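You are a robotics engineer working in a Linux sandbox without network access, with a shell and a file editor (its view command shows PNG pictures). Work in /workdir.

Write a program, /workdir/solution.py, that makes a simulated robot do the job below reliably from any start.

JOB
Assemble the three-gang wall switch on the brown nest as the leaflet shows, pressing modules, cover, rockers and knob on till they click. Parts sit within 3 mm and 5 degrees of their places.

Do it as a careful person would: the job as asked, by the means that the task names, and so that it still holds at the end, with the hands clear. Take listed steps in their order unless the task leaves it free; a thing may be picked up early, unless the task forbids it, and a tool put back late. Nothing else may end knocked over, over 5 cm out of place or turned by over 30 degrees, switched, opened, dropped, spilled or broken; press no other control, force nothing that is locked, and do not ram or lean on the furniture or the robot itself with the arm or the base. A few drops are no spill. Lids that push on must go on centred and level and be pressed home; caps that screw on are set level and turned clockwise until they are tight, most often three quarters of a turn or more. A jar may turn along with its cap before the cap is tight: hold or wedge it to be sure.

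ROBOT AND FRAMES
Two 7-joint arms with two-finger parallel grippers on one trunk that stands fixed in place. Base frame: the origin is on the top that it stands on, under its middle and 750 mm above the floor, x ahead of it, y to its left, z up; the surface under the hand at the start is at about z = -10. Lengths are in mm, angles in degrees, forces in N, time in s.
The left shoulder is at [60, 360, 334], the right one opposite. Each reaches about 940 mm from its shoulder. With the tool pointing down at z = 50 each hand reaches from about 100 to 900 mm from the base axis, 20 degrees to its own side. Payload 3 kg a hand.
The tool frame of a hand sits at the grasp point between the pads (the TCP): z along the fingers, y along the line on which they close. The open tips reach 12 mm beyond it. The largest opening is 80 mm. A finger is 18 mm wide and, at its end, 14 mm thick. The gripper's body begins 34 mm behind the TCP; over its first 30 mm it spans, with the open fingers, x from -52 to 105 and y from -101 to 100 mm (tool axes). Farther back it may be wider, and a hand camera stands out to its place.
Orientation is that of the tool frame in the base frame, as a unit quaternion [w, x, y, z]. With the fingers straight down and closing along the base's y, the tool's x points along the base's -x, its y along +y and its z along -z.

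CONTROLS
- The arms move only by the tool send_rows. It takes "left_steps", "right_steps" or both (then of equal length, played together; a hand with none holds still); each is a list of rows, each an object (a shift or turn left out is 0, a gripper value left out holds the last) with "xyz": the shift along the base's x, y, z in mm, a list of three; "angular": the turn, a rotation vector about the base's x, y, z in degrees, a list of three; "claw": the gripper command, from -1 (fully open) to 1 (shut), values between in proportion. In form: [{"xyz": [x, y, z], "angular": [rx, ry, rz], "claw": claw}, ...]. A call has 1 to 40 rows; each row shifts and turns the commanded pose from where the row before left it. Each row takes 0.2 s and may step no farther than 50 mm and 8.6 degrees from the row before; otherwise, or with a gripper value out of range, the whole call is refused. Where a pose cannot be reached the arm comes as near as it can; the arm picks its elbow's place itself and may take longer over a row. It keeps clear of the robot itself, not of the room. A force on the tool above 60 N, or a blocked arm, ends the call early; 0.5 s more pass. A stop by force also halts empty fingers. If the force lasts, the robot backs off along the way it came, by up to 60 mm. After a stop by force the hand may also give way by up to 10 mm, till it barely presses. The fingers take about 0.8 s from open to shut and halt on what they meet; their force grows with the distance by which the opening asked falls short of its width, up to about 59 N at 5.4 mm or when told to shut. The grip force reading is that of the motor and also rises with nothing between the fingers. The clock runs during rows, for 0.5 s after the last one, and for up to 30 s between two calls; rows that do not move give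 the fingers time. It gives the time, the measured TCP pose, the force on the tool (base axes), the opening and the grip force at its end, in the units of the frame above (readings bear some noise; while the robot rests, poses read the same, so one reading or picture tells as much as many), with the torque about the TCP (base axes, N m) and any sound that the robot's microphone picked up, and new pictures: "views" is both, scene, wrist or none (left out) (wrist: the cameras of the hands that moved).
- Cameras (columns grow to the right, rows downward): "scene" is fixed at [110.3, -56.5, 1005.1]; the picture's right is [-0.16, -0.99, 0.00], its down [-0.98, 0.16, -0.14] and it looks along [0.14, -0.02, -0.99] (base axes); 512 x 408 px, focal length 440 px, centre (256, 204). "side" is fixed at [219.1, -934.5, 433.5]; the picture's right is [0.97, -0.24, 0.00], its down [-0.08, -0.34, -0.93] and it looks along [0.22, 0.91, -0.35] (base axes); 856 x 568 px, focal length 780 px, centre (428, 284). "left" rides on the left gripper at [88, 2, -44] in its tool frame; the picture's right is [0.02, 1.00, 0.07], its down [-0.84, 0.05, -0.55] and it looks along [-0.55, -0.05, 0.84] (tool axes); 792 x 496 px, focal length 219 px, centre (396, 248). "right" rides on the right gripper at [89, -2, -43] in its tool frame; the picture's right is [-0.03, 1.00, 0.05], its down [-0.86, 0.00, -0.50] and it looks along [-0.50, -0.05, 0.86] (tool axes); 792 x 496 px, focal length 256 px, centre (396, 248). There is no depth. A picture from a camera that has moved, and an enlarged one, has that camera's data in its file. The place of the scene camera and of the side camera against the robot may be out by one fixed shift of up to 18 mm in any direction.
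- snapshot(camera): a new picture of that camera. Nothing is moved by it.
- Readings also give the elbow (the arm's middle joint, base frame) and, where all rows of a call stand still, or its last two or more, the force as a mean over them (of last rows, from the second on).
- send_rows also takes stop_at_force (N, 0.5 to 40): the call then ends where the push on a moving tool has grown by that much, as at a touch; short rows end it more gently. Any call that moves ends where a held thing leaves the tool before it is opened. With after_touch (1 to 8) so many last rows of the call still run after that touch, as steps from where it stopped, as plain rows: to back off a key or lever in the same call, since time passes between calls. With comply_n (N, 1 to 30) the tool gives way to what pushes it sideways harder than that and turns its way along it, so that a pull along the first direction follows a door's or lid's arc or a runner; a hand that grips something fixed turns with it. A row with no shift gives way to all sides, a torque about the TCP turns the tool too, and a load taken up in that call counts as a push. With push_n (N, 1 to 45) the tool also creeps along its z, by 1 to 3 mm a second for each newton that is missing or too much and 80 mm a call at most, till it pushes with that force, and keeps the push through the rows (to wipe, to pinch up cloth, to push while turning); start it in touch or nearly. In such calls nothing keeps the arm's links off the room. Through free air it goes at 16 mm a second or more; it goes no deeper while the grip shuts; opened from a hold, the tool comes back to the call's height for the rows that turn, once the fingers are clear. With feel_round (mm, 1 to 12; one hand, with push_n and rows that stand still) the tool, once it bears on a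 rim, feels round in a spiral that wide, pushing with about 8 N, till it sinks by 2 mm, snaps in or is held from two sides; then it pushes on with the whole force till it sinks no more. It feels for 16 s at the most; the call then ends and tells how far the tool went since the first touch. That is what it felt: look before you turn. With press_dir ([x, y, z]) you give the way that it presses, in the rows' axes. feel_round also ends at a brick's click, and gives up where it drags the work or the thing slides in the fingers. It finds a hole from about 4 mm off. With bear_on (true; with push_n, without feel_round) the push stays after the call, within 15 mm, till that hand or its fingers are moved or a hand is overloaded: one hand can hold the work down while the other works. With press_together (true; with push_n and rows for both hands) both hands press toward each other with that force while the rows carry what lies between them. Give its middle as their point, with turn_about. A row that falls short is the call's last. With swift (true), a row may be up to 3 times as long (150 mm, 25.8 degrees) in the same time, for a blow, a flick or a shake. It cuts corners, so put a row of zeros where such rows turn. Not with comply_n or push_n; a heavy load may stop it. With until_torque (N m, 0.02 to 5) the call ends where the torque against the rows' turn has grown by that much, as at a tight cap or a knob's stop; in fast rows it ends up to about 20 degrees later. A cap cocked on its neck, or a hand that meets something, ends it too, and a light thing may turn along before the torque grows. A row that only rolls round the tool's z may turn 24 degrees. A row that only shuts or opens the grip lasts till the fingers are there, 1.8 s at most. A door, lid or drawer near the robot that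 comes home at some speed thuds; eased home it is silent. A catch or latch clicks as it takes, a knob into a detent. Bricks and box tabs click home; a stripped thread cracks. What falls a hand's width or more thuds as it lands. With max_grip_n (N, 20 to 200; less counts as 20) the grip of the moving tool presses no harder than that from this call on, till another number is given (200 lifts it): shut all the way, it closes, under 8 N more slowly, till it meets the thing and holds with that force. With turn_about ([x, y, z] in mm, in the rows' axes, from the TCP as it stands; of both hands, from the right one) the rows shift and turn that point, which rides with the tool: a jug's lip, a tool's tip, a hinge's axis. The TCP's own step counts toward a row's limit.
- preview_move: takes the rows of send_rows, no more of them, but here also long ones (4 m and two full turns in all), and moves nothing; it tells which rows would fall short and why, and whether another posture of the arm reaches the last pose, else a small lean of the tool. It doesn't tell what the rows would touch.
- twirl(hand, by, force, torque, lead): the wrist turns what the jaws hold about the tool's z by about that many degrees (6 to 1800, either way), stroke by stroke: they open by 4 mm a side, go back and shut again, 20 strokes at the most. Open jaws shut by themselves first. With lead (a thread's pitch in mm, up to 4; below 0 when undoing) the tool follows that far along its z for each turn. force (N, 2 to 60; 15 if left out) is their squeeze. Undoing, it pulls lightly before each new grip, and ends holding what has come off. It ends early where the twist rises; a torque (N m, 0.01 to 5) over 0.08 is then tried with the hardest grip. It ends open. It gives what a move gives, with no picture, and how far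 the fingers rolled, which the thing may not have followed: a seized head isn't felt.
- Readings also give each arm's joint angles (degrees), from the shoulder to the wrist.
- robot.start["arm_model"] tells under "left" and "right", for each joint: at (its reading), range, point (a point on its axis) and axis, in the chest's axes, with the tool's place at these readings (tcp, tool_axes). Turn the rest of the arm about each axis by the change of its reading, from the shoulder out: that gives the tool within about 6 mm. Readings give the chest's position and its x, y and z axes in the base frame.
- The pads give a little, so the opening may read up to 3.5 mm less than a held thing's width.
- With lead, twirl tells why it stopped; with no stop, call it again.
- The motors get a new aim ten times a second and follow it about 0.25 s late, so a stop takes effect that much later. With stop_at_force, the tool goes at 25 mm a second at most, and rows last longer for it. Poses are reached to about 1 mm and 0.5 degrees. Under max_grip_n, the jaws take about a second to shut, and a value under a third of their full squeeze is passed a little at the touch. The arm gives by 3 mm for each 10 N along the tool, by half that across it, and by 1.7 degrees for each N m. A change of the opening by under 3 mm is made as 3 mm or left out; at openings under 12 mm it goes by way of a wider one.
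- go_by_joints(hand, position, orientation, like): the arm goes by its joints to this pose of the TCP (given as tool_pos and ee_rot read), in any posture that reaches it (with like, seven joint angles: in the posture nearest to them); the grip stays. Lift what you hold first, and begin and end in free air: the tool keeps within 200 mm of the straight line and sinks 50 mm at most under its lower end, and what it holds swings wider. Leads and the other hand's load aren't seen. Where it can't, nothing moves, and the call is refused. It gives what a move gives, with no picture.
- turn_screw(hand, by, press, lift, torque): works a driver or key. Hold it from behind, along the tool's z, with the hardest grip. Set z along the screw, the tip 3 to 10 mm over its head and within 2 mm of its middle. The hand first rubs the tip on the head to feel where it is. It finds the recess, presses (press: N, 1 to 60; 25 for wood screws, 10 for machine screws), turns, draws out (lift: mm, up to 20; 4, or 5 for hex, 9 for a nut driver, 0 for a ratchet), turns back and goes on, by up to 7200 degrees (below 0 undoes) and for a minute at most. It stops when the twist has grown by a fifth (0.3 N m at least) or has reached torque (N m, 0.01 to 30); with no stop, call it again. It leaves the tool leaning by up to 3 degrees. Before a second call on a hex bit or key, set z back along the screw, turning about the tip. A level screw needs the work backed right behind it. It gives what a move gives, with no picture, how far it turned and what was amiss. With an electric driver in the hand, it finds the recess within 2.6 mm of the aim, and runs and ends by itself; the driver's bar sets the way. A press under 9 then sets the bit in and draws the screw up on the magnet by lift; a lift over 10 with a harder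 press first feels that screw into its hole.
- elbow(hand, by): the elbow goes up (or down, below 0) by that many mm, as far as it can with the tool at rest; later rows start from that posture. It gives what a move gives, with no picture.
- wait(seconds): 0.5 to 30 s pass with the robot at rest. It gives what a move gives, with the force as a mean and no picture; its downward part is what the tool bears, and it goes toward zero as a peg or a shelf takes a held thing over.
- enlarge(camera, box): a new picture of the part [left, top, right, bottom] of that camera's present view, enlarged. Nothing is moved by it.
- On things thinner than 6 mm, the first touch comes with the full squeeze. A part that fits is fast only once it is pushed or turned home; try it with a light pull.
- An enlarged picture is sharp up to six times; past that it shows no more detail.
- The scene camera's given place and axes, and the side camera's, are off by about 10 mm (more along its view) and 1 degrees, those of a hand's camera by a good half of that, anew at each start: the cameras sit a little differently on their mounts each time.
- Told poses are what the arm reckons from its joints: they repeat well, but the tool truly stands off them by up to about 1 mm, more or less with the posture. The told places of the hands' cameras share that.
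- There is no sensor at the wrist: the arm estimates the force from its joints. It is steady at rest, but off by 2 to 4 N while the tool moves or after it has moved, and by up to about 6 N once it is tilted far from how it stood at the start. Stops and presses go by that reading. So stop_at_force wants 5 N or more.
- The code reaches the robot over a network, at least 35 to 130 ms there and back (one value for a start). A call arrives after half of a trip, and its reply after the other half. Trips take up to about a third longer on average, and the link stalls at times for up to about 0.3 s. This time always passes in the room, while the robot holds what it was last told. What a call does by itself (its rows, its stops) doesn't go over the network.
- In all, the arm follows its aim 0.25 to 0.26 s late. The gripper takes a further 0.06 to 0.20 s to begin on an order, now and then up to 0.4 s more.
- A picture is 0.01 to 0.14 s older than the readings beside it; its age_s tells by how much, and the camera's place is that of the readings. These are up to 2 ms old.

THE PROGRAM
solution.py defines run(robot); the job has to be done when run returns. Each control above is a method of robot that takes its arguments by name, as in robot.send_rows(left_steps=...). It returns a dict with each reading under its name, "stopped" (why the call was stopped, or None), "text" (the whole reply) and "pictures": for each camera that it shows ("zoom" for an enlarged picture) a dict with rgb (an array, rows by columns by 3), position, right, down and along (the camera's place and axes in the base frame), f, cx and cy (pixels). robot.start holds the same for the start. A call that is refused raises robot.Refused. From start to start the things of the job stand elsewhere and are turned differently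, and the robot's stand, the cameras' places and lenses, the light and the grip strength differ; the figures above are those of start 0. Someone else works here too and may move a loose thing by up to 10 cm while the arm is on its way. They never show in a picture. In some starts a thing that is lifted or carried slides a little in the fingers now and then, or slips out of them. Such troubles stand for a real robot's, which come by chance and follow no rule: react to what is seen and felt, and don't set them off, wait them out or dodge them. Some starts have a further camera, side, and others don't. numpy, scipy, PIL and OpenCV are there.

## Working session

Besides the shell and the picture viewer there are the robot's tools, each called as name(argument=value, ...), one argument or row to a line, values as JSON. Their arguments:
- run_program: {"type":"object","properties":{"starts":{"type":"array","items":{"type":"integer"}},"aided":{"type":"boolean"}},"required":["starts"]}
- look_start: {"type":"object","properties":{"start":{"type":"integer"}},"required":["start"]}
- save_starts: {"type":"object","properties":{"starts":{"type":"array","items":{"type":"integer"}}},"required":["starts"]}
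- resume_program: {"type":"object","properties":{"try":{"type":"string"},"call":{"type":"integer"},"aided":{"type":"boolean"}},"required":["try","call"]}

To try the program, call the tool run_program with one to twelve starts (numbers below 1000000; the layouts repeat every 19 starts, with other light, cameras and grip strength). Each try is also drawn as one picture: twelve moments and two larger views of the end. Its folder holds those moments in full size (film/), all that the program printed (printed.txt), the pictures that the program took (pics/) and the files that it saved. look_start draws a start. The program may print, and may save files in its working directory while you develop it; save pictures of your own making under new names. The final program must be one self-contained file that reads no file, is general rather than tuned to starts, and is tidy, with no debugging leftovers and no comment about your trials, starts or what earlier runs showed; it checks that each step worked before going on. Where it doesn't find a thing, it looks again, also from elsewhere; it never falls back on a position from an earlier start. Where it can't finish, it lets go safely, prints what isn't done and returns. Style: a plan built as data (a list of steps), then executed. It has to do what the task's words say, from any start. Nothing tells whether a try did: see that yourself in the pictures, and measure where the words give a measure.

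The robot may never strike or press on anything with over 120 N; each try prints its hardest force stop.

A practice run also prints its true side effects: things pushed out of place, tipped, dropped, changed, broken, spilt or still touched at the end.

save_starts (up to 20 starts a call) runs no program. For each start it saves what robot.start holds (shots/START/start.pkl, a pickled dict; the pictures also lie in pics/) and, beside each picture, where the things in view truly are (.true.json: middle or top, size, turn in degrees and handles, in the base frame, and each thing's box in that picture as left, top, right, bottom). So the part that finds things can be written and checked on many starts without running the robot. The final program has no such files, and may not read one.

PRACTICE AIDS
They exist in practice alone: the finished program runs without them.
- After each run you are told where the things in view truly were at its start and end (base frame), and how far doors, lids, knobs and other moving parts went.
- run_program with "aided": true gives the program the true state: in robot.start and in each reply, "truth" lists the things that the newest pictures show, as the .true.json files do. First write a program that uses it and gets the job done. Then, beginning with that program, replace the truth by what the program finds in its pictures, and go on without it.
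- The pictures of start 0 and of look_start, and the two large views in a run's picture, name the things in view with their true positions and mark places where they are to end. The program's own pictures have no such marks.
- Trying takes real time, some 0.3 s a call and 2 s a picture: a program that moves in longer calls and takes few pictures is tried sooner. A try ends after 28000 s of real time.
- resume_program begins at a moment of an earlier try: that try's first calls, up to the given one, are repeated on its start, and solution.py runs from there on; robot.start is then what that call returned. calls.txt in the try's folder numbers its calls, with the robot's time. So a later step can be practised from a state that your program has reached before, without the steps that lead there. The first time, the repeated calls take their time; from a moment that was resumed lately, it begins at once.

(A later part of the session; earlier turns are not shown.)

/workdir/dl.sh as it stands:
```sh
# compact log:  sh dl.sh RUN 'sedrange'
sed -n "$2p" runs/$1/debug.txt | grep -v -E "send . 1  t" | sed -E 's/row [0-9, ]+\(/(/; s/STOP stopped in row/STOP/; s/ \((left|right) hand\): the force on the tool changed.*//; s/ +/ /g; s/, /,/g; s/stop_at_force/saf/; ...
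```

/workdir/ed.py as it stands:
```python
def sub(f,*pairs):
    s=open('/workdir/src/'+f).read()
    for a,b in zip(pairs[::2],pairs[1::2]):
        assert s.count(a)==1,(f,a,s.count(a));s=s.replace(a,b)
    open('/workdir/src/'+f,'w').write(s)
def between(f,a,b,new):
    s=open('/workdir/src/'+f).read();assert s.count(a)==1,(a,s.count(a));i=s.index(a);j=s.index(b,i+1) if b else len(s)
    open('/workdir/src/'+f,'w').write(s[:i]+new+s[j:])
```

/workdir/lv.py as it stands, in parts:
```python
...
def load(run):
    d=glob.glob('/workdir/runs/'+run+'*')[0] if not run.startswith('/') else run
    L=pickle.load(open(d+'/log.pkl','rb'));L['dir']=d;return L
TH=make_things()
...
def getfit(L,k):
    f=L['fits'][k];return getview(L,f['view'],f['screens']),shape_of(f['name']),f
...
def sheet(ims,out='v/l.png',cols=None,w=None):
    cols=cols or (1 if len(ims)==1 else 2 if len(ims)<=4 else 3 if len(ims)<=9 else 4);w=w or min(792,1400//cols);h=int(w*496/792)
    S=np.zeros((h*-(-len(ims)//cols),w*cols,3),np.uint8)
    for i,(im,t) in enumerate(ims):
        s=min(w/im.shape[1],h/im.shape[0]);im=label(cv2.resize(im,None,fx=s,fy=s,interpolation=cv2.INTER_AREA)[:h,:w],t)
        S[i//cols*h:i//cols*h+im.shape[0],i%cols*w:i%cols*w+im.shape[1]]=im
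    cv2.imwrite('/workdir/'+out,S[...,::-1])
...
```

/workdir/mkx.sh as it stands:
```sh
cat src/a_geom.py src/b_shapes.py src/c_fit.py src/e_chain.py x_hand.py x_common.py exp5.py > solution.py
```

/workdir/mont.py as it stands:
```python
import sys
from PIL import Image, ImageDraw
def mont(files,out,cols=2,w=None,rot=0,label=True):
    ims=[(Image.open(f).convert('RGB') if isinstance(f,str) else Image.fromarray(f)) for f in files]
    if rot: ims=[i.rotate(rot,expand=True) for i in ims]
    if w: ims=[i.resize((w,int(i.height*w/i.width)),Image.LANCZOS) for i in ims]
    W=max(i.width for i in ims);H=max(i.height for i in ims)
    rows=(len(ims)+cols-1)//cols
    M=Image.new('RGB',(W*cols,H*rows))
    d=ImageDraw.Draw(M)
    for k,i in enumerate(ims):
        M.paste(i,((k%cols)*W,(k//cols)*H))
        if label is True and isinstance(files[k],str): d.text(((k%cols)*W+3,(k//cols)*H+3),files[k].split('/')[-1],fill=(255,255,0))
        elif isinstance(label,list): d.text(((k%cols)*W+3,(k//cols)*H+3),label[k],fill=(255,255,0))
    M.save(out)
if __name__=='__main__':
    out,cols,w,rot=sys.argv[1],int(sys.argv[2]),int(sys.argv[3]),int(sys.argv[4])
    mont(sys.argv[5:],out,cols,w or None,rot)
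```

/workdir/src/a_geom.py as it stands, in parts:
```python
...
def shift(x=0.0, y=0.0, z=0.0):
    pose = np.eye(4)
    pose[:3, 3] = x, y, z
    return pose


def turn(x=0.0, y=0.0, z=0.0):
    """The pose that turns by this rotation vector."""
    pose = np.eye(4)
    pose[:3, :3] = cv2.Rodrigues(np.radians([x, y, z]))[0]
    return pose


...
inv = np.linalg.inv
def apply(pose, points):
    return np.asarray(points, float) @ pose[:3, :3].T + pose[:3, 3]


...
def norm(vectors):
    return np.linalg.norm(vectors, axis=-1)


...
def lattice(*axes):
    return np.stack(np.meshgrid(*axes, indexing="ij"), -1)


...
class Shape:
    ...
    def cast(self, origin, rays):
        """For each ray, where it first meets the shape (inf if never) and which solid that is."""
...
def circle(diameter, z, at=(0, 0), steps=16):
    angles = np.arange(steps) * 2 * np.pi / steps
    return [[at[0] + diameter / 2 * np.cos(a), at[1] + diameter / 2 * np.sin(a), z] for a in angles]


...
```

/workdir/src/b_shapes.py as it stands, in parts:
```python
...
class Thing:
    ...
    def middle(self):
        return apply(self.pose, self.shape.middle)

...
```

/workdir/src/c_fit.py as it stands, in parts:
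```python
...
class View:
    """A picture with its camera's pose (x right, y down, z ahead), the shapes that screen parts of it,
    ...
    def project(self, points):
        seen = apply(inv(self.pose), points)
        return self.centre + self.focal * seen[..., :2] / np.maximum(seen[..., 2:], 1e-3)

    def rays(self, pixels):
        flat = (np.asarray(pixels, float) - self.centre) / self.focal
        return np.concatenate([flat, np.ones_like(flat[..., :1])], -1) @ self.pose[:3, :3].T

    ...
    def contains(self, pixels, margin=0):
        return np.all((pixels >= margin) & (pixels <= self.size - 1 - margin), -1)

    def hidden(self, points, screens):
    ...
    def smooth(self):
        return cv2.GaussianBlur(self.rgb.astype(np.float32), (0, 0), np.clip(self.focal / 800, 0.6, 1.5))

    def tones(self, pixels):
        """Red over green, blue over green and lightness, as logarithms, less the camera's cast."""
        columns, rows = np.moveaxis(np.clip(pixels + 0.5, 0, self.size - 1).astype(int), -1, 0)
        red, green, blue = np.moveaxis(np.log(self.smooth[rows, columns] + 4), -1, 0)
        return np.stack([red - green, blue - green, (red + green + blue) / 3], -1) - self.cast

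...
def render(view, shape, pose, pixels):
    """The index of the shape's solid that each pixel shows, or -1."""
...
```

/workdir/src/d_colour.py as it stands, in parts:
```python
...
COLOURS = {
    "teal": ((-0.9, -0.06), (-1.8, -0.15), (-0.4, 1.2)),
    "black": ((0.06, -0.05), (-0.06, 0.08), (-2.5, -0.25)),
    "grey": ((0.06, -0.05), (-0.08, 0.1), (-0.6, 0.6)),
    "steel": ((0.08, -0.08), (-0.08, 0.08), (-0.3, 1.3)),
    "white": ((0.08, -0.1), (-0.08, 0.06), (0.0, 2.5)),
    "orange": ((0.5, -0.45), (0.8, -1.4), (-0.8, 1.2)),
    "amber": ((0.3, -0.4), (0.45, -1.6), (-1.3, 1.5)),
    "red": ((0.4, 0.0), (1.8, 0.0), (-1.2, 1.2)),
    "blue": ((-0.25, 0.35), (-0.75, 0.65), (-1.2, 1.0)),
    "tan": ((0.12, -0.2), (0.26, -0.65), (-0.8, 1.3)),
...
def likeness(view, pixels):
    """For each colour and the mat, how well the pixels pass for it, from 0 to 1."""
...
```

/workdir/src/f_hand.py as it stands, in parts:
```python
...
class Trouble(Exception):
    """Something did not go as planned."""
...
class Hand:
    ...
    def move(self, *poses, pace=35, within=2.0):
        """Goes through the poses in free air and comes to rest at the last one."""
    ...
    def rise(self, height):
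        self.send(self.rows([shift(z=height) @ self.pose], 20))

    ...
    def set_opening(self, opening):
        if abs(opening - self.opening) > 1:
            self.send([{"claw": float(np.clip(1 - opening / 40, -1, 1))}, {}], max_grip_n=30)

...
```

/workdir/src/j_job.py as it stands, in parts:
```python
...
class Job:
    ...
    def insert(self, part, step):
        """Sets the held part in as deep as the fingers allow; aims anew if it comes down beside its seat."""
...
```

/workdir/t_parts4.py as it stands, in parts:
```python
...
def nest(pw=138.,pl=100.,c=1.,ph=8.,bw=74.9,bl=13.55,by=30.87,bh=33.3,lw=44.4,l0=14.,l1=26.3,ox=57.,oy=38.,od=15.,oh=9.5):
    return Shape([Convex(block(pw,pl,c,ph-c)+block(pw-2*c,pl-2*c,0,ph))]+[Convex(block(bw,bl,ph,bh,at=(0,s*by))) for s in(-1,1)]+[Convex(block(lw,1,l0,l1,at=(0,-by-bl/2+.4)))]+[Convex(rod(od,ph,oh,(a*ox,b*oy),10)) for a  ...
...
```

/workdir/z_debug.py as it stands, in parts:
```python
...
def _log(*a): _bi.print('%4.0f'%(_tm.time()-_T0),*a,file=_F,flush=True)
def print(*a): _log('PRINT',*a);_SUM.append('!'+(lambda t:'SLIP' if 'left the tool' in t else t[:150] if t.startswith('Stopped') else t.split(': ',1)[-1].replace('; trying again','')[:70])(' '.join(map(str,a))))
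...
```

run_program(
  starts=[11,14,17,18],
  aided=true,
)

```text
start 11: the program ran to its end; ended at 603 s after 537 calls; force stops 0; side effects: none; picture: runs/044_start11/film.png
truly, at the start (base frame, mm): grid frame middle [231.0, 128.0, 8.0], turned -88.0 degrees; light switch module middle [348.0, -168.0, 4.0], turned -149.0 degrees; dimmer module middle [192.0, 41.0, 4.0], turned -65.0 degrees; heater switch module middle [345.0, -238.0, 4.0], turned -163.0 degrees; cover frame middle [366.0, 255.0, -1.0], turned -101.0 degrees; white rocker middle [183.0, -370.0, -2.0], turned -64.0 degrees; red rocker middle [202.0, -101.0, -2.0], turned -30.0 degrees; dimmer knob middle [161.0, -174.0, 0.0], turned -42.0 degrees; switch leaflet middle [575.0, -65.0, 120.0], turned -68.0 degrees; switch bench bin middle [510.0, 385.0, 23.0], turned -124.0 degrees; boxed wall switch middle [625.0, -351.0, 95.0], turned -85.0 degrees; boxed wall switch middle [627.0, -351.0, 55.0], turned -88.0 degrees; boxed wall switch middle [629.0, -351.0, 14.0], turned -91.0 degrees; switch bench bin middle [523.0, 605.0, 23.0], turned -112.0 degrees
truly, at the end (base frame, mm): grid frame middle [305.0, -28.0, 29.0], turned -83.0 degrees; light switch module middle [302.0, -6.0, 27.0], turned 97.0 degrees; dimmer module middle [305.0, -28.0, 32.0], turned 97.0 degrees; heater switch module middle [308.0, -50.0, 27.0], turned 97.0 degrees; cover frame middle [305.0, -28.0, 33.0], turned -83.0 degrees; white rocker middle [302.0, -6.0, 40.0], turned -83.0 degrees; red rocker middle [308.0, -50.0, 40.0], turned -83.0 degrees; dimmer knob middle [305.0, -28.0, 48.0], turned -47.0 degrees
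ldh wkr table -6.5 size 0.969 grid:R dimm:R snap11 heat:R snap12 ligh:R~ ligh:R snap10 cove:R snap8 red :R snap20 whit:R~ whit:R snap25 knob:L snap8 | 496 s

start 14: the program ran to its end; ended at 1348 s after 1172 calls; force stops 0; side effects: none; picture: runs/044_start14/film.png
truly, at the start (base frame, mm): grid frame middle [252.0, -121.0, 13.0], turned -96.0 degrees; light switch module middle [212.0, -237.0, 9.0], turned -31.0 degrees; dimmer module middle [365.0, -656.0, 9.0], turned -161.0 degrees; heater switch module middle [151.0, -248.0, 9.0], turned -72.0 degrees; cover frame middle [113.0, -145.0, 4.0], turned 3.0 degrees; white rocker middle [117.0, -494.0, 3.0], turned -118.0 degrees; red rocker middle [162.0, -645.0, 3.0], turned -83.0 degrees; dimmer knob middle [159.0, -398.0, 5.0], turned 67.0 degrees; switch bench bin middle [614.0, 93.0, 28.0], turned -73.0 degrees; switch leaflet middle [439.0, -354.0, 128.0], turned -105.0 degrees
truly, at the end (base frame, mm): grid frame middle [294.0, -296.0, 34.0], turned -96.0 degrees; light switch module middle [296.0, -274.0, 32.0], turned 84.0 degrees; dimmer module middle [294.0, -296.0, 37.0], turned 84.0 degrees; heater switch module middle [291.0, -318.0, 32.0], turned -96.0 degrees; cover frame middle [294.0, -296.0, 38.0], turned 84.0 degrees; white rocker middle [117.0, -494.0, 3.0], turned -118.0 degrees; red rocker middle [261.0, -2.0, 3.0], turned -90.0 degrees; dimmer knob middle [159.0, -398.0, 5.0], turned 67.0 degrees; boxed wall switch middle [528.0, -678.0, 97.0], turned -120.0 degrees; boxed wall switch middle [530.0, -679.0, 58.0], turned -123.0 degrees; switch leaflet middle [439.0, -354.0, 128.0], turned -105.0 degrees
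ldh wkr table -1.6 size 0.969 grid:L dimm:R~ nogo !there is no way to carry it dimm:R~x2 dimm:L snap7 noswingx2 nogo !it is not where it was noswing nogo noswingx2 nogo noswingx2 nogo noswingx2 nogo noswingx2 nogo noswing nogo heat:L~ !it is not where it was heat:R~ !it is not where it was heat:R~ heat:L snap4 noswingx2 nogo noswingx2 nogo noswingx2 nogo ligh:L~x2 ligh:L snap4 cove:L snap39 red :R~ !it is not where it wasx23 !Stopped because the red rocker could not be fitted. Not fitted: red rocker, knob, white rocker. | 1057 s

start 17: the program ran to its end; ended at 619 s after 548 calls; force stops 0; side effects: none; picture: runs/044_start17/film.png
truly, at the start (base frame, mm): grid frame middle [286.0, 111.0, 10.0], turned -83.0 degrees; light switch module middle [365.0, 130.0, 6.0], turned -55.0 degrees; dimmer module middle [286.0, -187.0, 6.0], turned 53.0 degrees; heater switch module middle [432.0, -192.0, 6.0], turned 160.0 degrees; cover frame middle [420.0, 245.0, 1.0], turned 153.0 degrees; white rocker middle [525.0, -59.0, 0.0], turned -12.0 degrees; red rocker middle [460.0, -34.0, 0.0], turned 139.0 degrees; dimmer knob middle [525.0, -216.0, 3.0], turned -172.0 degrees; boxed wall switch middle [670.0, -354.0, 90.0], turned -117.0 degrees; switch bench bin middle [645.0, 392.0, 26.0], turned -92.0 degrees; boxed wall switch middle [672.0, -355.0, 53.0], turned -120.0 degrees; switch leaflet middle [654.0, -61.0, 121.0], turned -90.0 degrees; boxed wall switch middle [674.0, -356.0, 15.0], turned -123.0 degrees; switch bench bin middle [583.0, 599.0, 26.0], turned -74.0 degrees
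truly, at the end (base frame, mm): grid frame middle [365.0, -51.0, 30.0], turned -83.0 degrees; light switch module middle [363.0, -29.0, 28.0], turned 97.0 degrees; dimmer module middle [366.0, -51.0, 33.0], turned -83.0 degrees; heater switch module middle [368.0, -72.0, 28.0], turned -83.0 degrees; cover frame middle [365.0, -51.0, 34.0], turned 97.0 degrees; white rocker middle [363.0, -29.0, 42.0], turned 98.0 degrees; red rocker middle [368.0, -72.0, 42.0], turned 97.0 degrees; dimmer knob middle [366.0, -51.0, 49.0], turned -156.0 degrees
ldh wkr table -4.0 size 0.942 grid:R dimm:L snap28 heat:L snap21 ligh:R snap19 cove:R snap11 !it is not where it was red :R snap42 whit:R snap39 knob:R snap20 | 526 s

start 18: the program ran to its end; ended at 726 s after 624 calls; force stops 0; side effects: none; picture: runs/044_start18/film.png
truly, at the start (base frame, mm): grid frame middle [281.0, 49.0, 5.0], turned -90.0 degrees; light switch module middle [324.0, -378.0, 1.0], turned 157.0 degrees; dimmer module middle [458.0, -177.0, 1.0], turned -32.0 degrees; heater switch module middle [333.0, -246.0, 1.0], turned -55.0 degrees; cover frame middle [417.0, 107.0, -4.0], turned -7.0 degrees; white rocker middle [145.0, -155.0, -5.0], turned -143.0 degrees; red rocker middle [219.0, -107.0, -5.0], turned -178.0 degrees; dimmer knob middle [440.0, -253.0, -3.0], turned 93.0 degrees; switch leaflet middle [616.0, -176.0, 128.0], turned -93.0 degrees; boxed wall switch middle [642.0, -521.0, 90.0], turned -34.0 degrees; switch bench bin middle [603.0, 285.0, 20.0], turned -34.0 degrees; boxed wall switch middle [643.0, -519.0, 50.0], turned -37.0 degrees; boxed wall switch middle [644.0, -517.0, 10.0], turned -40.0 degrees
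truly, at the end (base frame, mm): grid frame middle [341.0, -120.0, 26.0], turned -90.0 degrees; light switch module middle [341.0, -98.0, 24.0], turned 90.0 degrees; dimmer module middle [341.0, -120.0, 29.0], turned 90.0 degrees; heater switch module middle [341.0, -143.0, 24.0], turned 90.0 degrees; cover frame middle [341.0, -120.0, 30.0], turned -90.0 degrees; white rocker middle [341.0, -98.0, 37.0], turned -90.0 degrees; red rocker middle [341.0, -143.0, 37.0], turned -90.0 degrees; dimmer knob middle [341.0, -120.0, 45.0], turned 93.0 degrees
ldh wkr table -9.2 size 0.974 grid:R dimm:R~ dimm:R snap30 heat:R !SLIP heat:R snap23 ligh:R snap32 cove:R snap33 red :L snap27 whit:L NOCLICK whit:L snap22 knob:L snap7 | 596 s
```

```bash
cd /workdir && sh dl.sh 044_start14 '/DONE cover/,$' 200 | grep -E "MOVE|check|recog|PRINT" | head -16; echo; grep -B4 "not where" runs/044_start14/debug.txt | grep -E "check|PRINT" | head -9 | cut -c1-170; echo; sh dl.sh 044_start18 '/DONE red/,/DONE white/' 150 | grep -v go_b | head -60
```

```text
 841 MOVE red rocker right DETOUR cost 5.0 w47 take [ 161.7 -645.3 11.4] yaw-263 tilt0 put [261. -3. 11.2] yaw90 tilt0
 879 MOVE red rocker left seat cost 3.5 w46 take [260.8 -3.2 13.7] yaw-90 tilt24 put [ 290.7 -316.5 58. ] yaw84 tilt24
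 881 PRINT red rocker: it is not where it was; trying again
 885 recognise red rocker v127 0.81 fit#474 q0.92 [260.2 -2.2 -1.5] yaw90.0 tilt0.0 d [ 0.1 -0.4 0.1]
 887 MOVE red rocker left seat cost 3.5 w47 take [260.2 -3.5 13.8] yaw-90 tilt24 put [ 290.7 -316.5 58. ] yaw84 tilt24
 888 PRINT red rocker: it is not where it was; trying again
 893 recognise red rocker v130 0.82 fit#483 q0.92 [260.3 -2.1 -1.5] yaw-270.0 tilt0.0 d [ 0.3 -0.2 0.1]
 895 MOVE red rocker left seat cost 3.5 w47 take [260.3 -3.4 13.8] yaw-90 tilt24 put [ 290.7 -316.5 58. ] yaw84 tilt24
 896 PRINT red rocker: it is not where it was; trying again
 900 recognise red rocker v133 0.83 fit#494 q0.93 [260.5 -1.1 -1.5] yaw-269.9 tilt0.0 d [-0.5 -0.3 0.1]
 902 MOVE red rocker left seat cost 3.5 w47 take [260.5 -2.4 13.8] yaw-90 tilt24 put [ 290.7 -316.5 58. ] yaw84 tilt24
 904 PRINT red rocker: it is not where it was; trying again
 908 recognise red rocker v136 0.86 fit#507 q0.94 [260.4 -2.5 -1.6] yaw-270.0 tilt0.0 d [-0.1 0.6 0.1]
 911 MOVE red rocker left seat cost 3.5 w46 take [260.4 -3.8 13.8] yaw-90 tilt24 put [ 290.7 -316.5 58. ] yaw84 tilt24
 912 PRINT red rocker: it is not where it was; trying again
 916 recognise red rocker v139 0.83 fit#516 q0.94 [260.2 -1.6 -1.5] yaw-270.0 tilt0.0 d [-0.1 -0.7 0.1]

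 368 PRINT heater module: it is not where it was; trying again
 442 PRINT heater module: it is not where it was; trying again
 510 PRINT heater module: it is not where it was; trying again
 881 PRINT red rocker: it is not where it was; trying again
 888 PRINT red rocker: it is not where it was; trying again
 896 PRINT red rocker: it is not where it was; trying again
 904 PRINT red rocker: it is not where it was; trying again
 912 PRINT red rocker: it is not where it was; trying again
 919 PRINT red rocker: it is not where it was; trying again

 417 DONE red rocker
 418 l 2 t526 [339.8,-143.3,102.4] F [0.3,0.9,-1.1] w 14.0 
 419 l 2 t529 [143.7,-154.8,41.4] F [-0.7,0.2,-0.5] w 14.0 
 419 MOVE white rocker left seat cost 0.9 w47 take [ 143.7 -154.4 3.6] yaw-143 tilt0 put [340.6 -98.2 45.7] yaw-90 tilt0
 419 l 2 t530 [143.8,-154.8,41.4] F [-0.7,0.2,-0.5] w 53.0 
 420 <genexpr> white rocker v76 0.81 fit#211 q0.90 [ 144.9 -154.7 -9.9] yaw37.2 tilt0.3 d [ 1.2 -0.2 -0.7]
 420 <genexpr> white rocker v76 0.81
 421 l 2 t532 [145.0,-154.2,16.6] F [-0.1,0.7,0.7] w 53.0 
 422 l 4 saf: 7 t536 [144.9,-154.7,3.3] F [-0.8,0.2,-0.5] w 53.0 
 423 l 2 t537 [144.8,-154.7,3.3] F [-0.8,0.2,-0.3] w 46.0 
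 424 l 3 t539 [144.2,-154.6,39.9] F [-1.1,0.4,-1.9] w 46.0 
 429 l 4 t544 [341.2,-97.8,62.4] F [-0.4,3.6,0.0] w 46.0 
 429 fit#214 v77 white rocker q0.70 [ 0.2 -0.1 -0.2 0.5 -0.4 0.9 0. ]
 430 fit#215 v77 red rocker q0.60 [-0.1 -0.1 -0.6 0. 0. 0. 0. ]
 430 l 2 t546 [340.9,-99.0,62.8] F [-0.4,1.1,-1.3] w 46.0 
 431 l 3 saf: 8 t547 [340.1,-99.1,53.3] F [-0.4,-0.8,-0.3] w 46.0 
 432 fit#216 v78 white rocker q0.68 [ 0.1 -0. -0.1 0.1 -0.1 0.2 0. ]
 432 fit#217 v78 red rocker q0.59 [ 0.2 -0.1 0.1 0. 0. -0. 0. ]
 435 l 4 t551 [340.7,-98.8,52.0] F [-1.4,-0.1,-2.2] w 46.0 
 436 l 4 t552 [340.9,-98.9,51.2] F [-0.7,1.4,2.0] w 46.0 
 438 l 4 t554 [341.0,-99.3,51.0] F [-2.0,2.5,6.9] w 46.0 
 439 l 4 t555 [341.1,-99.4,50.9] F [-2.7,1.4,8.7] w 46.0 
 441 l 4 t557 [341.2,-99.5,50.7] F [-3.9,3.3,13.6] w 46.0 
 443 l 4 t558 [341.2,-99.5,50.7] F [-2.2,3.5,15.3] w 46.0 
 445 l 4 t559 [341.2,-99.7,50.6] F [-3.5,5.4,20.1] w 46.0 
 445 fit#218 v79 white rocker q0.58 [-0.1 0. 0.1 0.2 0.3 0.2 0. ]
 447 l 2 t561 [341.3,-99.7,50.6] F [-0.6,-0.7,-0.4] w 51.9 
 448 l 2 t562 [340.3,-98.6,71.6] F [0.4,-0.6,-1.9] w 51.9 
 448 fit#219 v80 white rocker q0.24 [-0.1 0.5 -2.2 0. 0. 1. 0. ]
 448 fit#220 v80 white rocker q0.72 [ 0.8 -1.6 4.5 -2. 0.2 0.8 0. ]
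 449 fit#221 v80 white rocker q0.72 [ 0.8 -1.6 2. -2. 0.2 0.8 0. ]
 449 fit#222 v80 white rocker q0.72 [ 0.5 -0.6 -0.8 -1.9 -0.3 1.3 0. ]
 449 fit#223 v80 red rocker q0.69 [-0.1 -0.1 -0.1 0. 0. 0.1 0. ]
 450 l 2 t565 [340.3,-97.7,74.0] F [-1.6,1.4,0.2] w 51.9 
 451 l 2 t566 [340.7,-98.0,74.0] F [-1.4,1.0,-0.4] w 14.0 
 451 l 3 saf: 6 t568 [342.0,-99.9,64.5] F [-2.1,1.3,-2.2] w 14.0 
 452 l 4 t569 [341.9,-100.0,62.4] F [-2.7,0.7,0.5] w 14.0 
 452 l 4 t570 [341.8,-100.0,61.6] F [-2.2,-0.5,0.5] w 14.0 
 453 l 4 t572 [341.6,-100.1,59.4] F [-0.4,0.4,-0.2] w 14.0 
 454 l 4 t573 [341.8,-100.1,58.4] F [-1.4,1.0,0.3] w 14.0 
 455 l 4 t574 [342.0,-100.4,58.0] F [-2.0,1.6,4.6] w 14.0 
 457 l 4 t576 [341.6,-99.6,57.9] F [0.4,-0.4,5.7] w 14.0 
 458 l 4 t577 [341.6,-99.7,57.9] F [-0.5,1.2,10.4] w 14.0 
 460 l 4 t579 [341.6,-99.7,57.8] F [-1.1,2.2,12.8] w 14.0 
 462 l 4 t580 [341.7,-99.8,57.6] F [-2.3,4.2,17.7] w 14.0 
 463 l 4 t582 [341.7,-99.8,57.5] F [-0.6,4.4,19.5] w 14.0 
 465 l 4 t583 [341.7,-99.8,57.4] F [-1.8,6.4,24.4] w 14.0 
 467 l 4 t584 [341.8,-99.8,57.1] F [-2.3,7.3,26.8] w 14.0 
 469 l 4 t586 [341.8,-99.8,57.0] F [-3.6,6.6,30.7] w 14.0 
 471 l 4 t587 [341.9,-99.9,56.9] F [-4.3,7.5,33.2] w 14.0 
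 473 l 4 t588 [342.0,-99.9,56.7] F [-5.9,7.0,37.5] w 14.0 
 475 l 4 t590 [342.1,-99.9,56.7] F [-3.8,6.8,39.1] w 14.0 
 477 l 4 t591 [342.3,-99.8,56.6] F [-5.1,6.0,43.2] w 14.0 
 479 l 4 t593 [342.4,-99.7,56.5] F [-5.7,6.7,45.5] w 14.0 
 481 l 4 t594 [342.4,-99.7,56.4] F [-3.8,8.3,49.7] w 14.0 
 482 l 3 t595 [339.5,-95.7,79.1] F [0.4,2.0,-0.9] w 14.0 
 483 fit#224 v81 white rocker q0.27 [ 0.5 0.5 -0.9 0. 0. 0.2 0. ]
 483 fit#225 v81 white rocker q0.73 [ 2.4 4. 3.9 -4.3 1.8 -2.3 0. ]
 483 fit#226 v81 white rocker q0.73 [ 2.4 4. 1.4 -4.3 1.8 -2.3 0. ]
 483 fit#227 v81 white rocker q0.73 [ 1.5 5.5 -0.7 -2.3 1.4 -2.9 0. ]
```

```bash
cd /workdir && grep -B2 "not where" runs/044_start14/debug.txt | grep genexpr | head -10 | cut -c1-170; cat lv.py
```

```text
 367   judge <genexpr> heater module v88 0.28 fit#358 q0.79 [ 149.8 -243.1    9.5] yaw-251.9 tilt86.9 d [0.9 0.9 0.1]
 368   judge <genexpr> heater module v88 0.28
 442   judge <genexpr> heater module v93 0.38 fit#373 q0.76 [318.  121.8   8.8] yaw-269.5 tilt86.8 d [ 0.   0.6 -0.4]
 442   judge <genexpr> heater module v93 0.38
 880   judge <genexpr> red rocker v125 0.31 fit#469 q0.90 [260.6  -1.7  -1.4] yaw-270.0 tilt0.4 d [-0.2  0.1  0.3]
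 881   judge <genexpr> red rocker v125 0.32
 888   judge <genexpr> red rocker v128 0.31 fit#480 q0.90 [260.8  -1.8  -1.5] yaw90.0 tilt0.4 d [ 0.6  0.3 -0. ]
 888   judge <genexpr> red rocker v128 0.31
 896   judge <genexpr> red rocker v131 0.31 fit#491 q0.90 [260.5  -2.   -1.4] yaw-270.0 tilt0.4 d [0.2 0.1 0.1]
 896   judge <genexpr> red rocker v131 0.32 fit#493 q0.90 [260.5  -1.9  -1.3] yaw89.9 tilt0.9 d [-0.  0. -0.]
"""viewer: python3 lv.py RUN f12 v30 ...  -> v/l.png"""
from dev import *
def load(run):
    d=glob.glob('/workdir/runs/'+run+'*')[0] if not run.startswith('/') else run
    L=pickle.load(open(d+'/log.pkl','rb'));L['dir']=d;return L
TH=make_things()
def shape_of(n):
    if n in TH: return TH[n].shape
    if n=='stand': return stand_shape()
    if n=='leaflet': return leaflet_shape()
    return globals()[n]
def getview(L,i,screens=None):
    v=L['views'][i];V=View(cv2.imdecode(v['jpg'],1),v['pose'],v['focal'],v['centre'],[],v['cast'],v['mat'])
    V.screens=[(shape_of(n),p) for n,p in screens] if screens else [(s,v['tool']@p) for p in finger_poses(v['width']) for s in(FINGER,KNUCKLE)]+[(PALM,v['tool'])]
    V.tool=v['tool'];V.width=v['width'];return V
def getfit(L,k):
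    f=L['fits'][k];return getview(L,f['view'],f['screens']),shape_of(f['name']),f
def label(im,t):
    im=np.ascontiguousarray(im);cv2.putText(im,t,(4,16),0,.55,(0,0,0),3);cv2.putText(im,t,(4,16),0,.55,(255,255,0),1);return im
def sheet(ims,out='v/l.png',cols=None,w=None):
    cols=cols or (1 if len(ims)==1 else 2 if len(ims)<=4 else 3 if len(ims)<=9 else 4);w=w or min(792,1400//cols);h=int(w*496/792)
    S=np.zeros((h*-(-len(ims)//cols),w*cols,3),np.uint8)
    for i,(im,t) in enumerate(ims):
        s=min(w/im.shape[1],h/im.shape[0]);im=label(cv2.resize(im,None,fx=s,fy=s,interpolation=cv2.INTER_AREA)[:h,:w],t)
        S[i//cols*h:i//cols*h+im.shape[0],i%cols*w:i%cols*w+im.shape[1]]=im
    cv2.imwrite('/workdir/'+out,S[...,::-1])
if __name__=='__main__':
    ims=[]
    for a in sys.argv[1:]:
        if a[0] not in 'fvs': L=load(a);continue
        k=int(a[1:])
        if a[0]=='v': ims.append((getview(L,k).rgb,a))
        else:
            V,sh,f=getfit(L,k);ims.append((overlay(V,[(sh,f['pose' if a[0]=='f' else 'start'])],crop=False),'%s %s q%.2f'%(a,f['name'],f['q'])))
    sheet(ims)
```

```bash
cd /workdir && cat > /tmp/c.py <<'E'
import sys;sys.path.insert(0,'/workdir')
from lv import *
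L=load('044_start14');ims=[]
for k in (358,373,469):
    V,sh,f=getfit(L,k);px=lattice(*(np.arange(0.,l,2) for l in V.size));r=render(V,sh,f['pose'],px);seen=likeness(V,px);c=sh.solids[0].colour
    print(k,c,np.percentile(V.tones(px[r>=0]),[10,50,90],axis=0).T.round(2).tolist(),{n:round(float(x[r>=0].mean()),2) for n,x in seen.items() if x[r>=0].mean()>.1},V.cast)
    ims+=[(V.rgb,str(k)),(np.repeat((seen[c].T*255).astype(np.uint8)[...,None],3,2),c)]
sheet(ims[::2]+ims[1::2],w=360)
E
python3 /tmp/c.py
```

```text
358 orange [[0.32, 0.56, 0.73], [-2.05, -1.23, -0.26], [-1.5, -1.1, 0.27]] {'orange': 0.35, 'amber': 0.73, 'brown': 0.31} [0.02 0.01 4.4 ]
373 orange [[0.54, 0.68, 0.76], [-2.12, -1.82, -0.93], [-1.07, -0.83, 0.04]] {'orange': 0.5, 'amber': 0.8} [ 0.08 -0.01  4.29]
469 red [[1.02, 1.61, 1.74], [-1.18, -0.87, -0.51], [-1.13, -0.96, -0.62]] {'orange': 0.13, 'red': 0.34} [0.02 0.01 4.4 ]
```

View /workdir/v/l.png

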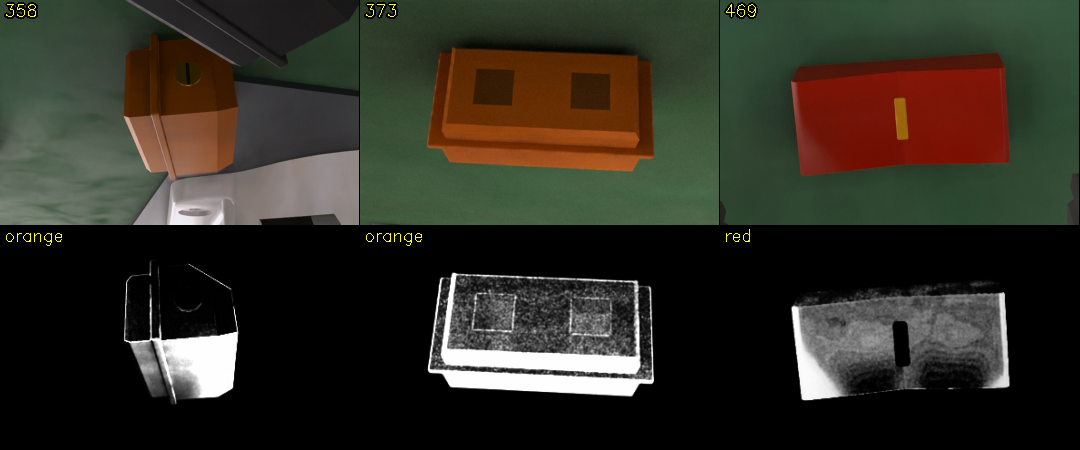

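```bash
cd /workdir && cat > col_collect.py <<'E'
from lv import *
import os
def one(d):
    try: L=pickle.load(open(d,'rb'))
    except Exception: return []
    out=[];done=set()
    for k,f in sorted(enumerate(L.get('fits',[])),key=lambda e:-e[1]['q']):
        n=f['name']
        if n not in TH or f['q']<(0.6 if n in('nest','grid frame') else 0.72) or (n,f['view']) in done: continue
        done.add((n,f['view']))
        try: V,sh,f=getfit(L,k)
        except Exception: continue
        if V.mat is None: continue
        pose=f['pose'];corners,cam=V.project(apply(pose,sh.points)),V.pose[:3,3]
        px=lattice(*np.linspace(corners.min(0),corners.max(0),24).T).reshape(-1,2)
        dep,so=sh.cast(apply(inv(pose),cam),V.rays(px)@inv(pose)[:3,:3].T);ok=np.isfinite(dep)&V.contains(px)
        ok[ok]=~V.hidden(cam+V.rays(px[ok])*dep[ok,None],[s for s in V.screens if s[0] is not sh])
        c,r=(px[ok]+.5).astype(int).T
        if ok.sum()>30: out.append(dict(run=d.split('/')[3],fit=k,name=n,q=f['q'],rgb=V.smooth[r,c],col=np.array([s.colour for s in sh.solids])[so[ok]],cast=V.cast,mat=V.mat,side=L['views'][f['view']]['side']))
    return out
if __name__=='__main__':
    from multiprocessing import Pool
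    D={}
    for d in sorted(glob.glob('/workdir/runs/*/log.pkl'),key=os.path.getsize): D[d.split('/')[3][4:]]=d
    R=sum(Pool(2).map(one,list(D.values())),[]);pickle.dump(R,open('/workdir/v/col.pkl','wb'));print(len(R),sorted(D))
E
OMP_NUM_THREADS=1 python3 col_collect.py; cat > col_eval.py <<'E'
from dev import *
R=pickle.load(open('/workdir/v/col.pkl','rb'))
def mk(r):
    V=View(r['rgb'][None].astype(np.uint8),np.eye(4),1,(0,0),[],r['cast'],r['mat']);V.__dict__['smooth']=r['rgb'][None]
    return V,np.stack([np.arange(len(r['rgb'])),np.zeros(len(r['rgb']))],1)
if __name__=='__main__':
    o={};im=np.full((620,900,3),255,np.uint8);C=dict(orange=(0,120,255),red=(0,0,220),blue=(220,60,0),tan=(90,180,200),brown=(20,50,110),amber=(0,220,220),black=(0,0,0),white=(200,200,200),grey=(120,120,120),steel=(160,160,160))
    P=lambda t:(int(360+t[0]*170),int(200-t[1]*170))
    for r in R:
        V,px=mk(r);s=likeness(V,px);l=np.array([s[c][i] for i,c in enumerate(r['col'])]);o.setdefault(r['name'],[]).append((l.mean(),r['run'][9:]+r['side'][0],r['fit']))
        t=V.tones(px)
        for c in set(r['col']):
            if (r['col']==c).sum()>3: cv2.circle(im,P(np.median(t[r['col']==c],0)),2,C[c],-1)
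        cv2.circle(im,P(r['mat']),2,(0,160,0),-1)
    for c,(a,b,_) in COLOURS.items(): cv2.line(im,P(a),P(b),(255,0,255),1)
    for x in range(-2,4):
        for y in range(-2,2): cv2.drawMarker(im,P((x,y)),(0,0,0),cv2.MARKER_CROSS,6)
    cv2.imwrite('/workdir/v/l.png',im)
    for n,v in o.items(): v.sort();print(n,len(v),np.percentile([x[0] for x in v],[5,25,50]).round(2),' '.join('%.2f:%s#%d'%x for x in v[:6]))
E
python3 col_eval.py
```

```text
multiprocessing.pool.RemoteTraceback: 
"""
Traceback (most recent call last):
  File "/workdir/col_collect.py", line 7, in one
    for k,f in sorted(enumerate(L.get('fits',[])),key=lambda e:-e[1]['q']):
                                ^^^^^
AttributeError: 'list' object has no attribute 'get'
"""

The above exception was the direct cause of the following exception:

Traceback (most recent call last):
  File "/workdir/col_collect.py", line 25, in <module>
    R=sum(Pool(2).map(one,list(D.values())),[]);pickle.dump(R,open('/workdir/v/col.pkl','wb'));print(len(R),sorted(D))
          ~~~~~~~~~~~^^^^^^^^^^^^^^^^^^^^^^
AttributeError: 'list' object has no attribute 'get'
Traceback (most recent call last):
  File "/workdir/col_eval.py", line 2, in <module>
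    R=pickle.load(open('/workdir/v/col.pkl','rb'))
                  ~~~~^^^^^^^^^^^^^^^^^^^^^^^^^^^
FileNotFoundError: [Errno 2] No such file or directory: '/workdir/v/col.pkl'
```

View /workdir/v/l.png

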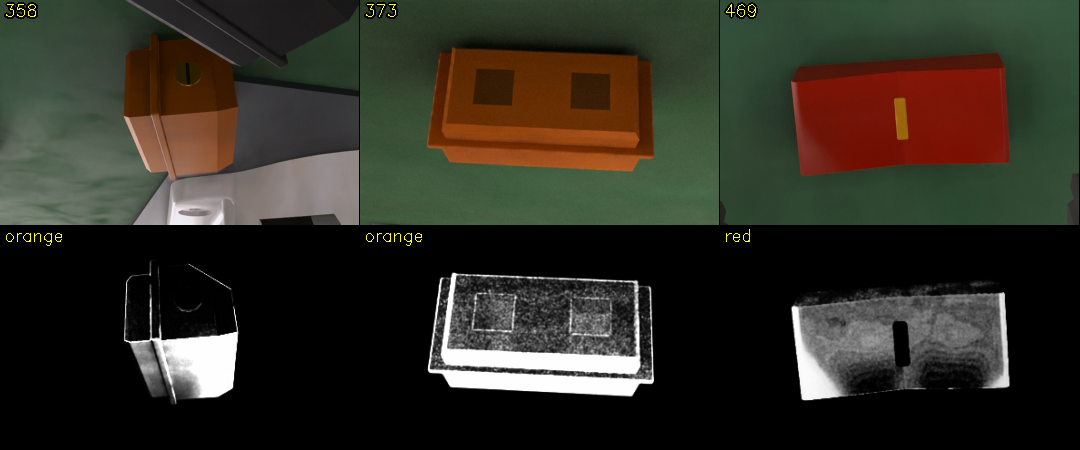

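```bash
cd /workdir && sed -i "s#glob.glob('/workdir/runs/\*/log.pkl')#[d for d in glob.glob('/workdir/runs/*/log.pkl') if os.path.exists(d.replace('log.pkl','debug.txt'))]#; s#    out=\[\];done=set()#    if not isinstance(L,dict): return []\n    out=[];done=set()#" col_collect.py && OMP_NUM_THREADS=1 python3 col_collect.py && python3 col_eval.py
```

```text
997 ['start0', 'start1', 'start10', 'start11', 'start12', 'start13', 'start14', 'start15', 'start16', 'start17', 'start18', 'start2', 'start3', 'start4', 'start5', 'start6', 'start7', 'start8', 'start9']
knob 46 [0.75 0.84 0.91] 0.72:7r#253 0.72:17r#314 0.73:17r#306 0.81:15l#216 0.81:9l#300 0.81:17r#65
red rocker 125 [0.35 0.77 0.92] 0.34:14l#503 0.35:14l#698 0.35:14l#522 0.35:14l#606 0.35:14l#689 0.35:14l#534
white rocker 98 [0.76 0.84 0.9 ] 0.74:7r#216 0.75:17r#289 0.76:7r#232 0.76:7r#214 0.76:7r#234 0.76:17r#300
cover frame 79 [0.91 0.96 0.98] 0.90:17r#249 0.91:7r#188 0.91:12r#173 0.91:17r#247 0.91:12r#175 0.92:7r#192
dimmer module 112 [0.77 0.87 0.95] 0.72:17l#206 0.75:17l#196 0.75:17l#198 0.75:7r#91 0.76:7r#94 0.76:7r#88
light module 89 [0.77 0.87 0.92] 0.62:15l#146 0.65:15l#148 0.71:18r#161 0.74:10r#233 0.77:13r#190 0.77:15l#153
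heater module 81 [0.73 0.88 0.95] 0.35:14l#359 0.49:14r#373 0.49:14r#386 0.51:14r#399 0.73:12r#126 0.73:16r#137
nest 71 [0.65 0.78 0.9 ] 0.59:16r#105 0.62:7r#82 0.64:7r#78 0.65:7r#76 0.66:16r#110 0.66:17r#187
grid frame 296 [0.59 0.88 0.9 ] 0.00:8l#1195 0.11:8r#2299 0.16:5r#1883 0.19:4l#1134 0.23:5l#1022 0.35:4r#1828
```

View /workdir/v/l.png

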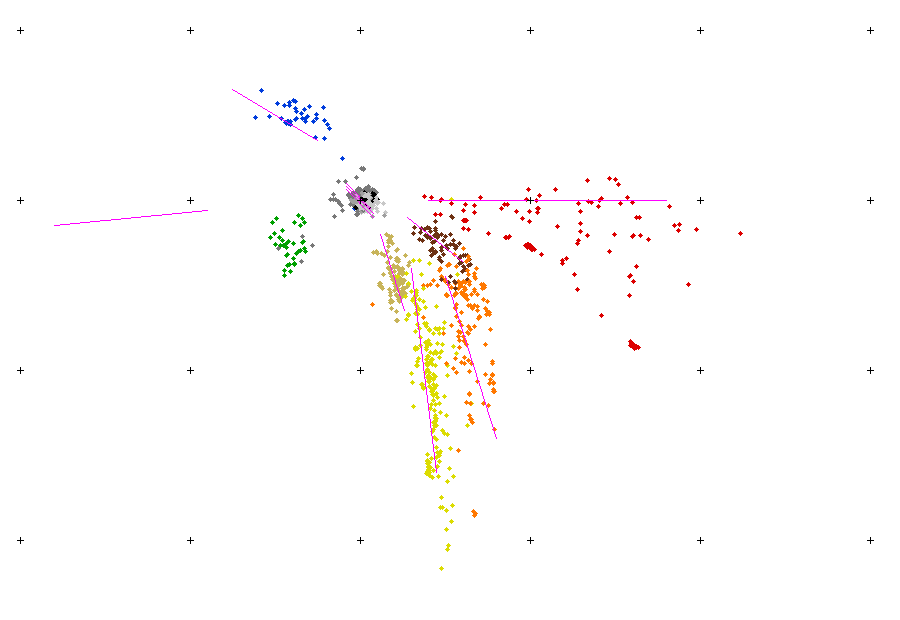

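```bash
cd /workdir && cat > e1.py <<'E'
from ed import *
sub('c_fit.py','''        red, green, blue = np.moveaxis(np.log(self.smooth[rows, columns] + 4), -1, 0)
''','''        channels = np.moveaxis(self.smooth[rows, columns] + 4, -1, 0)
        red, green, blue = np.log(np.maximum(channels, 0.22 * channels.max(0)))
''')
sub('d_colour.py','(-1.8, -0.15)','(-1.5, -0.15)','((0.5, -0.45), (0.8, -1.4), (-0.8, 1.2))','((0.56, -0.42), (0.72, -0.88), (-1.1, 1.2))',
'(0.45, -1.6)','(0.46, -1.1)','((0.4, 0.0), (1.8, 0.0), (-1.2, 1.2))','((0.4, -0.05), (1.55, -0.08), (-1.3, 1.2))',
'((-0.25, 0.35), (-0.75, 0.65)','((-0.18, 0.34), (-0.65, 0.68)')
E
python3 e1.py; python3 col_eval.py; cat z_debug.py | tail -12 | head -3; cat > z_drop.py <<'E'


# ---- practice harness: lets each part fall once near its seat, to rehearse the recovery
_DROPPED=set();_carry=Job.carry;_RNG=[]
def _carry2(j,goal):
    _carry(j,goal);part=j.load.part;h=j.arms.active
    if not _RNG: _RNG.append(np.random.default_rng(int(abs(j.bench.table)*1000)+_SEED))
    g=_RNG[0]
    if part.name in _DROPPED or part.name not in _WHICH or norm(goal[:2,3]-j.bench.nest.middle[:2])>40: return
    _DROPPED.add(part.name);d=turn(z=g.uniform(0,360))[:3,0]*g.uniform(5,75)+[0,0,g.uniform(5,30)]
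    with suppress(Trouble): h.move(shift(*d)@h.pose)
    _log('DROP',part.name,d);_SUM.append('DROP')
    with suppress(Trouble): h.set_opening(h.opening+8);h.rise(25);h.set_opening(0)
    raise Trouble('dropped')
Job.carry=_carry2
_WHICH=('dimmer module','heater module','light module','cover frame','red rocker','white rocker','knob','grid frame');_SEED=0
E
sh mk.sh
```

```text
knob 46 [0.75 0.84 0.91] 0.72:7r#253 0.72:17r#314 0.73:17r#306 0.81:15l#216 0.81:9l#300 0.81:17r#65
red rocker 125 [0.95 0.97 0.98] 0.74:10r#288 0.88:12r#215 0.89:12r#220 0.91:13r#214 0.92:9r#43 0.93:9l#284
white rocker 98 [0.76 0.84 0.9 ] 0.74:7r#216 0.75:17r#289 0.76:7r#232 0.76:7r#214 0.76:7r#234 0.76:17r#300
cover frame 79 [0.91 0.96 0.98] 0.90:17r#249 0.91:12r#173 0.91:12r#175 0.91:17r#247 0.91:7r#188 0.93:7r#192
dimmer module 112 [0.77 0.87 0.94] 0.72:17l#206 0.75:17l#196 0.75:17l#198 0.75:7r#91 0.76:7r#88 0.76:7r#94
light module 89 [0.77 0.88 0.92] 0.62:15l#146 0.65:15l#148 0.71:10r#233 0.71:18r#161 0.76:10r#231 0.77:15l#153
heater module 81 [0.9  0.95 0.97] 0.82:14l#359 0.88:17l#210 0.88:12r#130 0.89:7r#104 0.90:12r#128 0.90:2r#125
nest 71 [0.64 0.77 0.89] 0.58:16r#105 0.61:7r#82 0.63:7r#78 0.64:7r#76 0.64:17r#187 0.65:16r#110
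grid frame 296 [0.59 0.88 0.9 ] 0.00:8l#1195 0.11:8r#2299 0.16:5r#1883 0.19:4l#1134 0.23:5l#1022 0.35:4r#1828
_wrap(Planner,'next_move',_nm)
_wrap(Job,'pick',lambda r,j,p,m:_SUM.append(p.name[:4]+':'+m.hand.side[0].upper()+('' if m.to_seat else '~')))
_wrap(Hand,'push_down',lambda r,h,f,*a:h.link.clicks or f<30 or _SUM.append('NOCLICK'))
```

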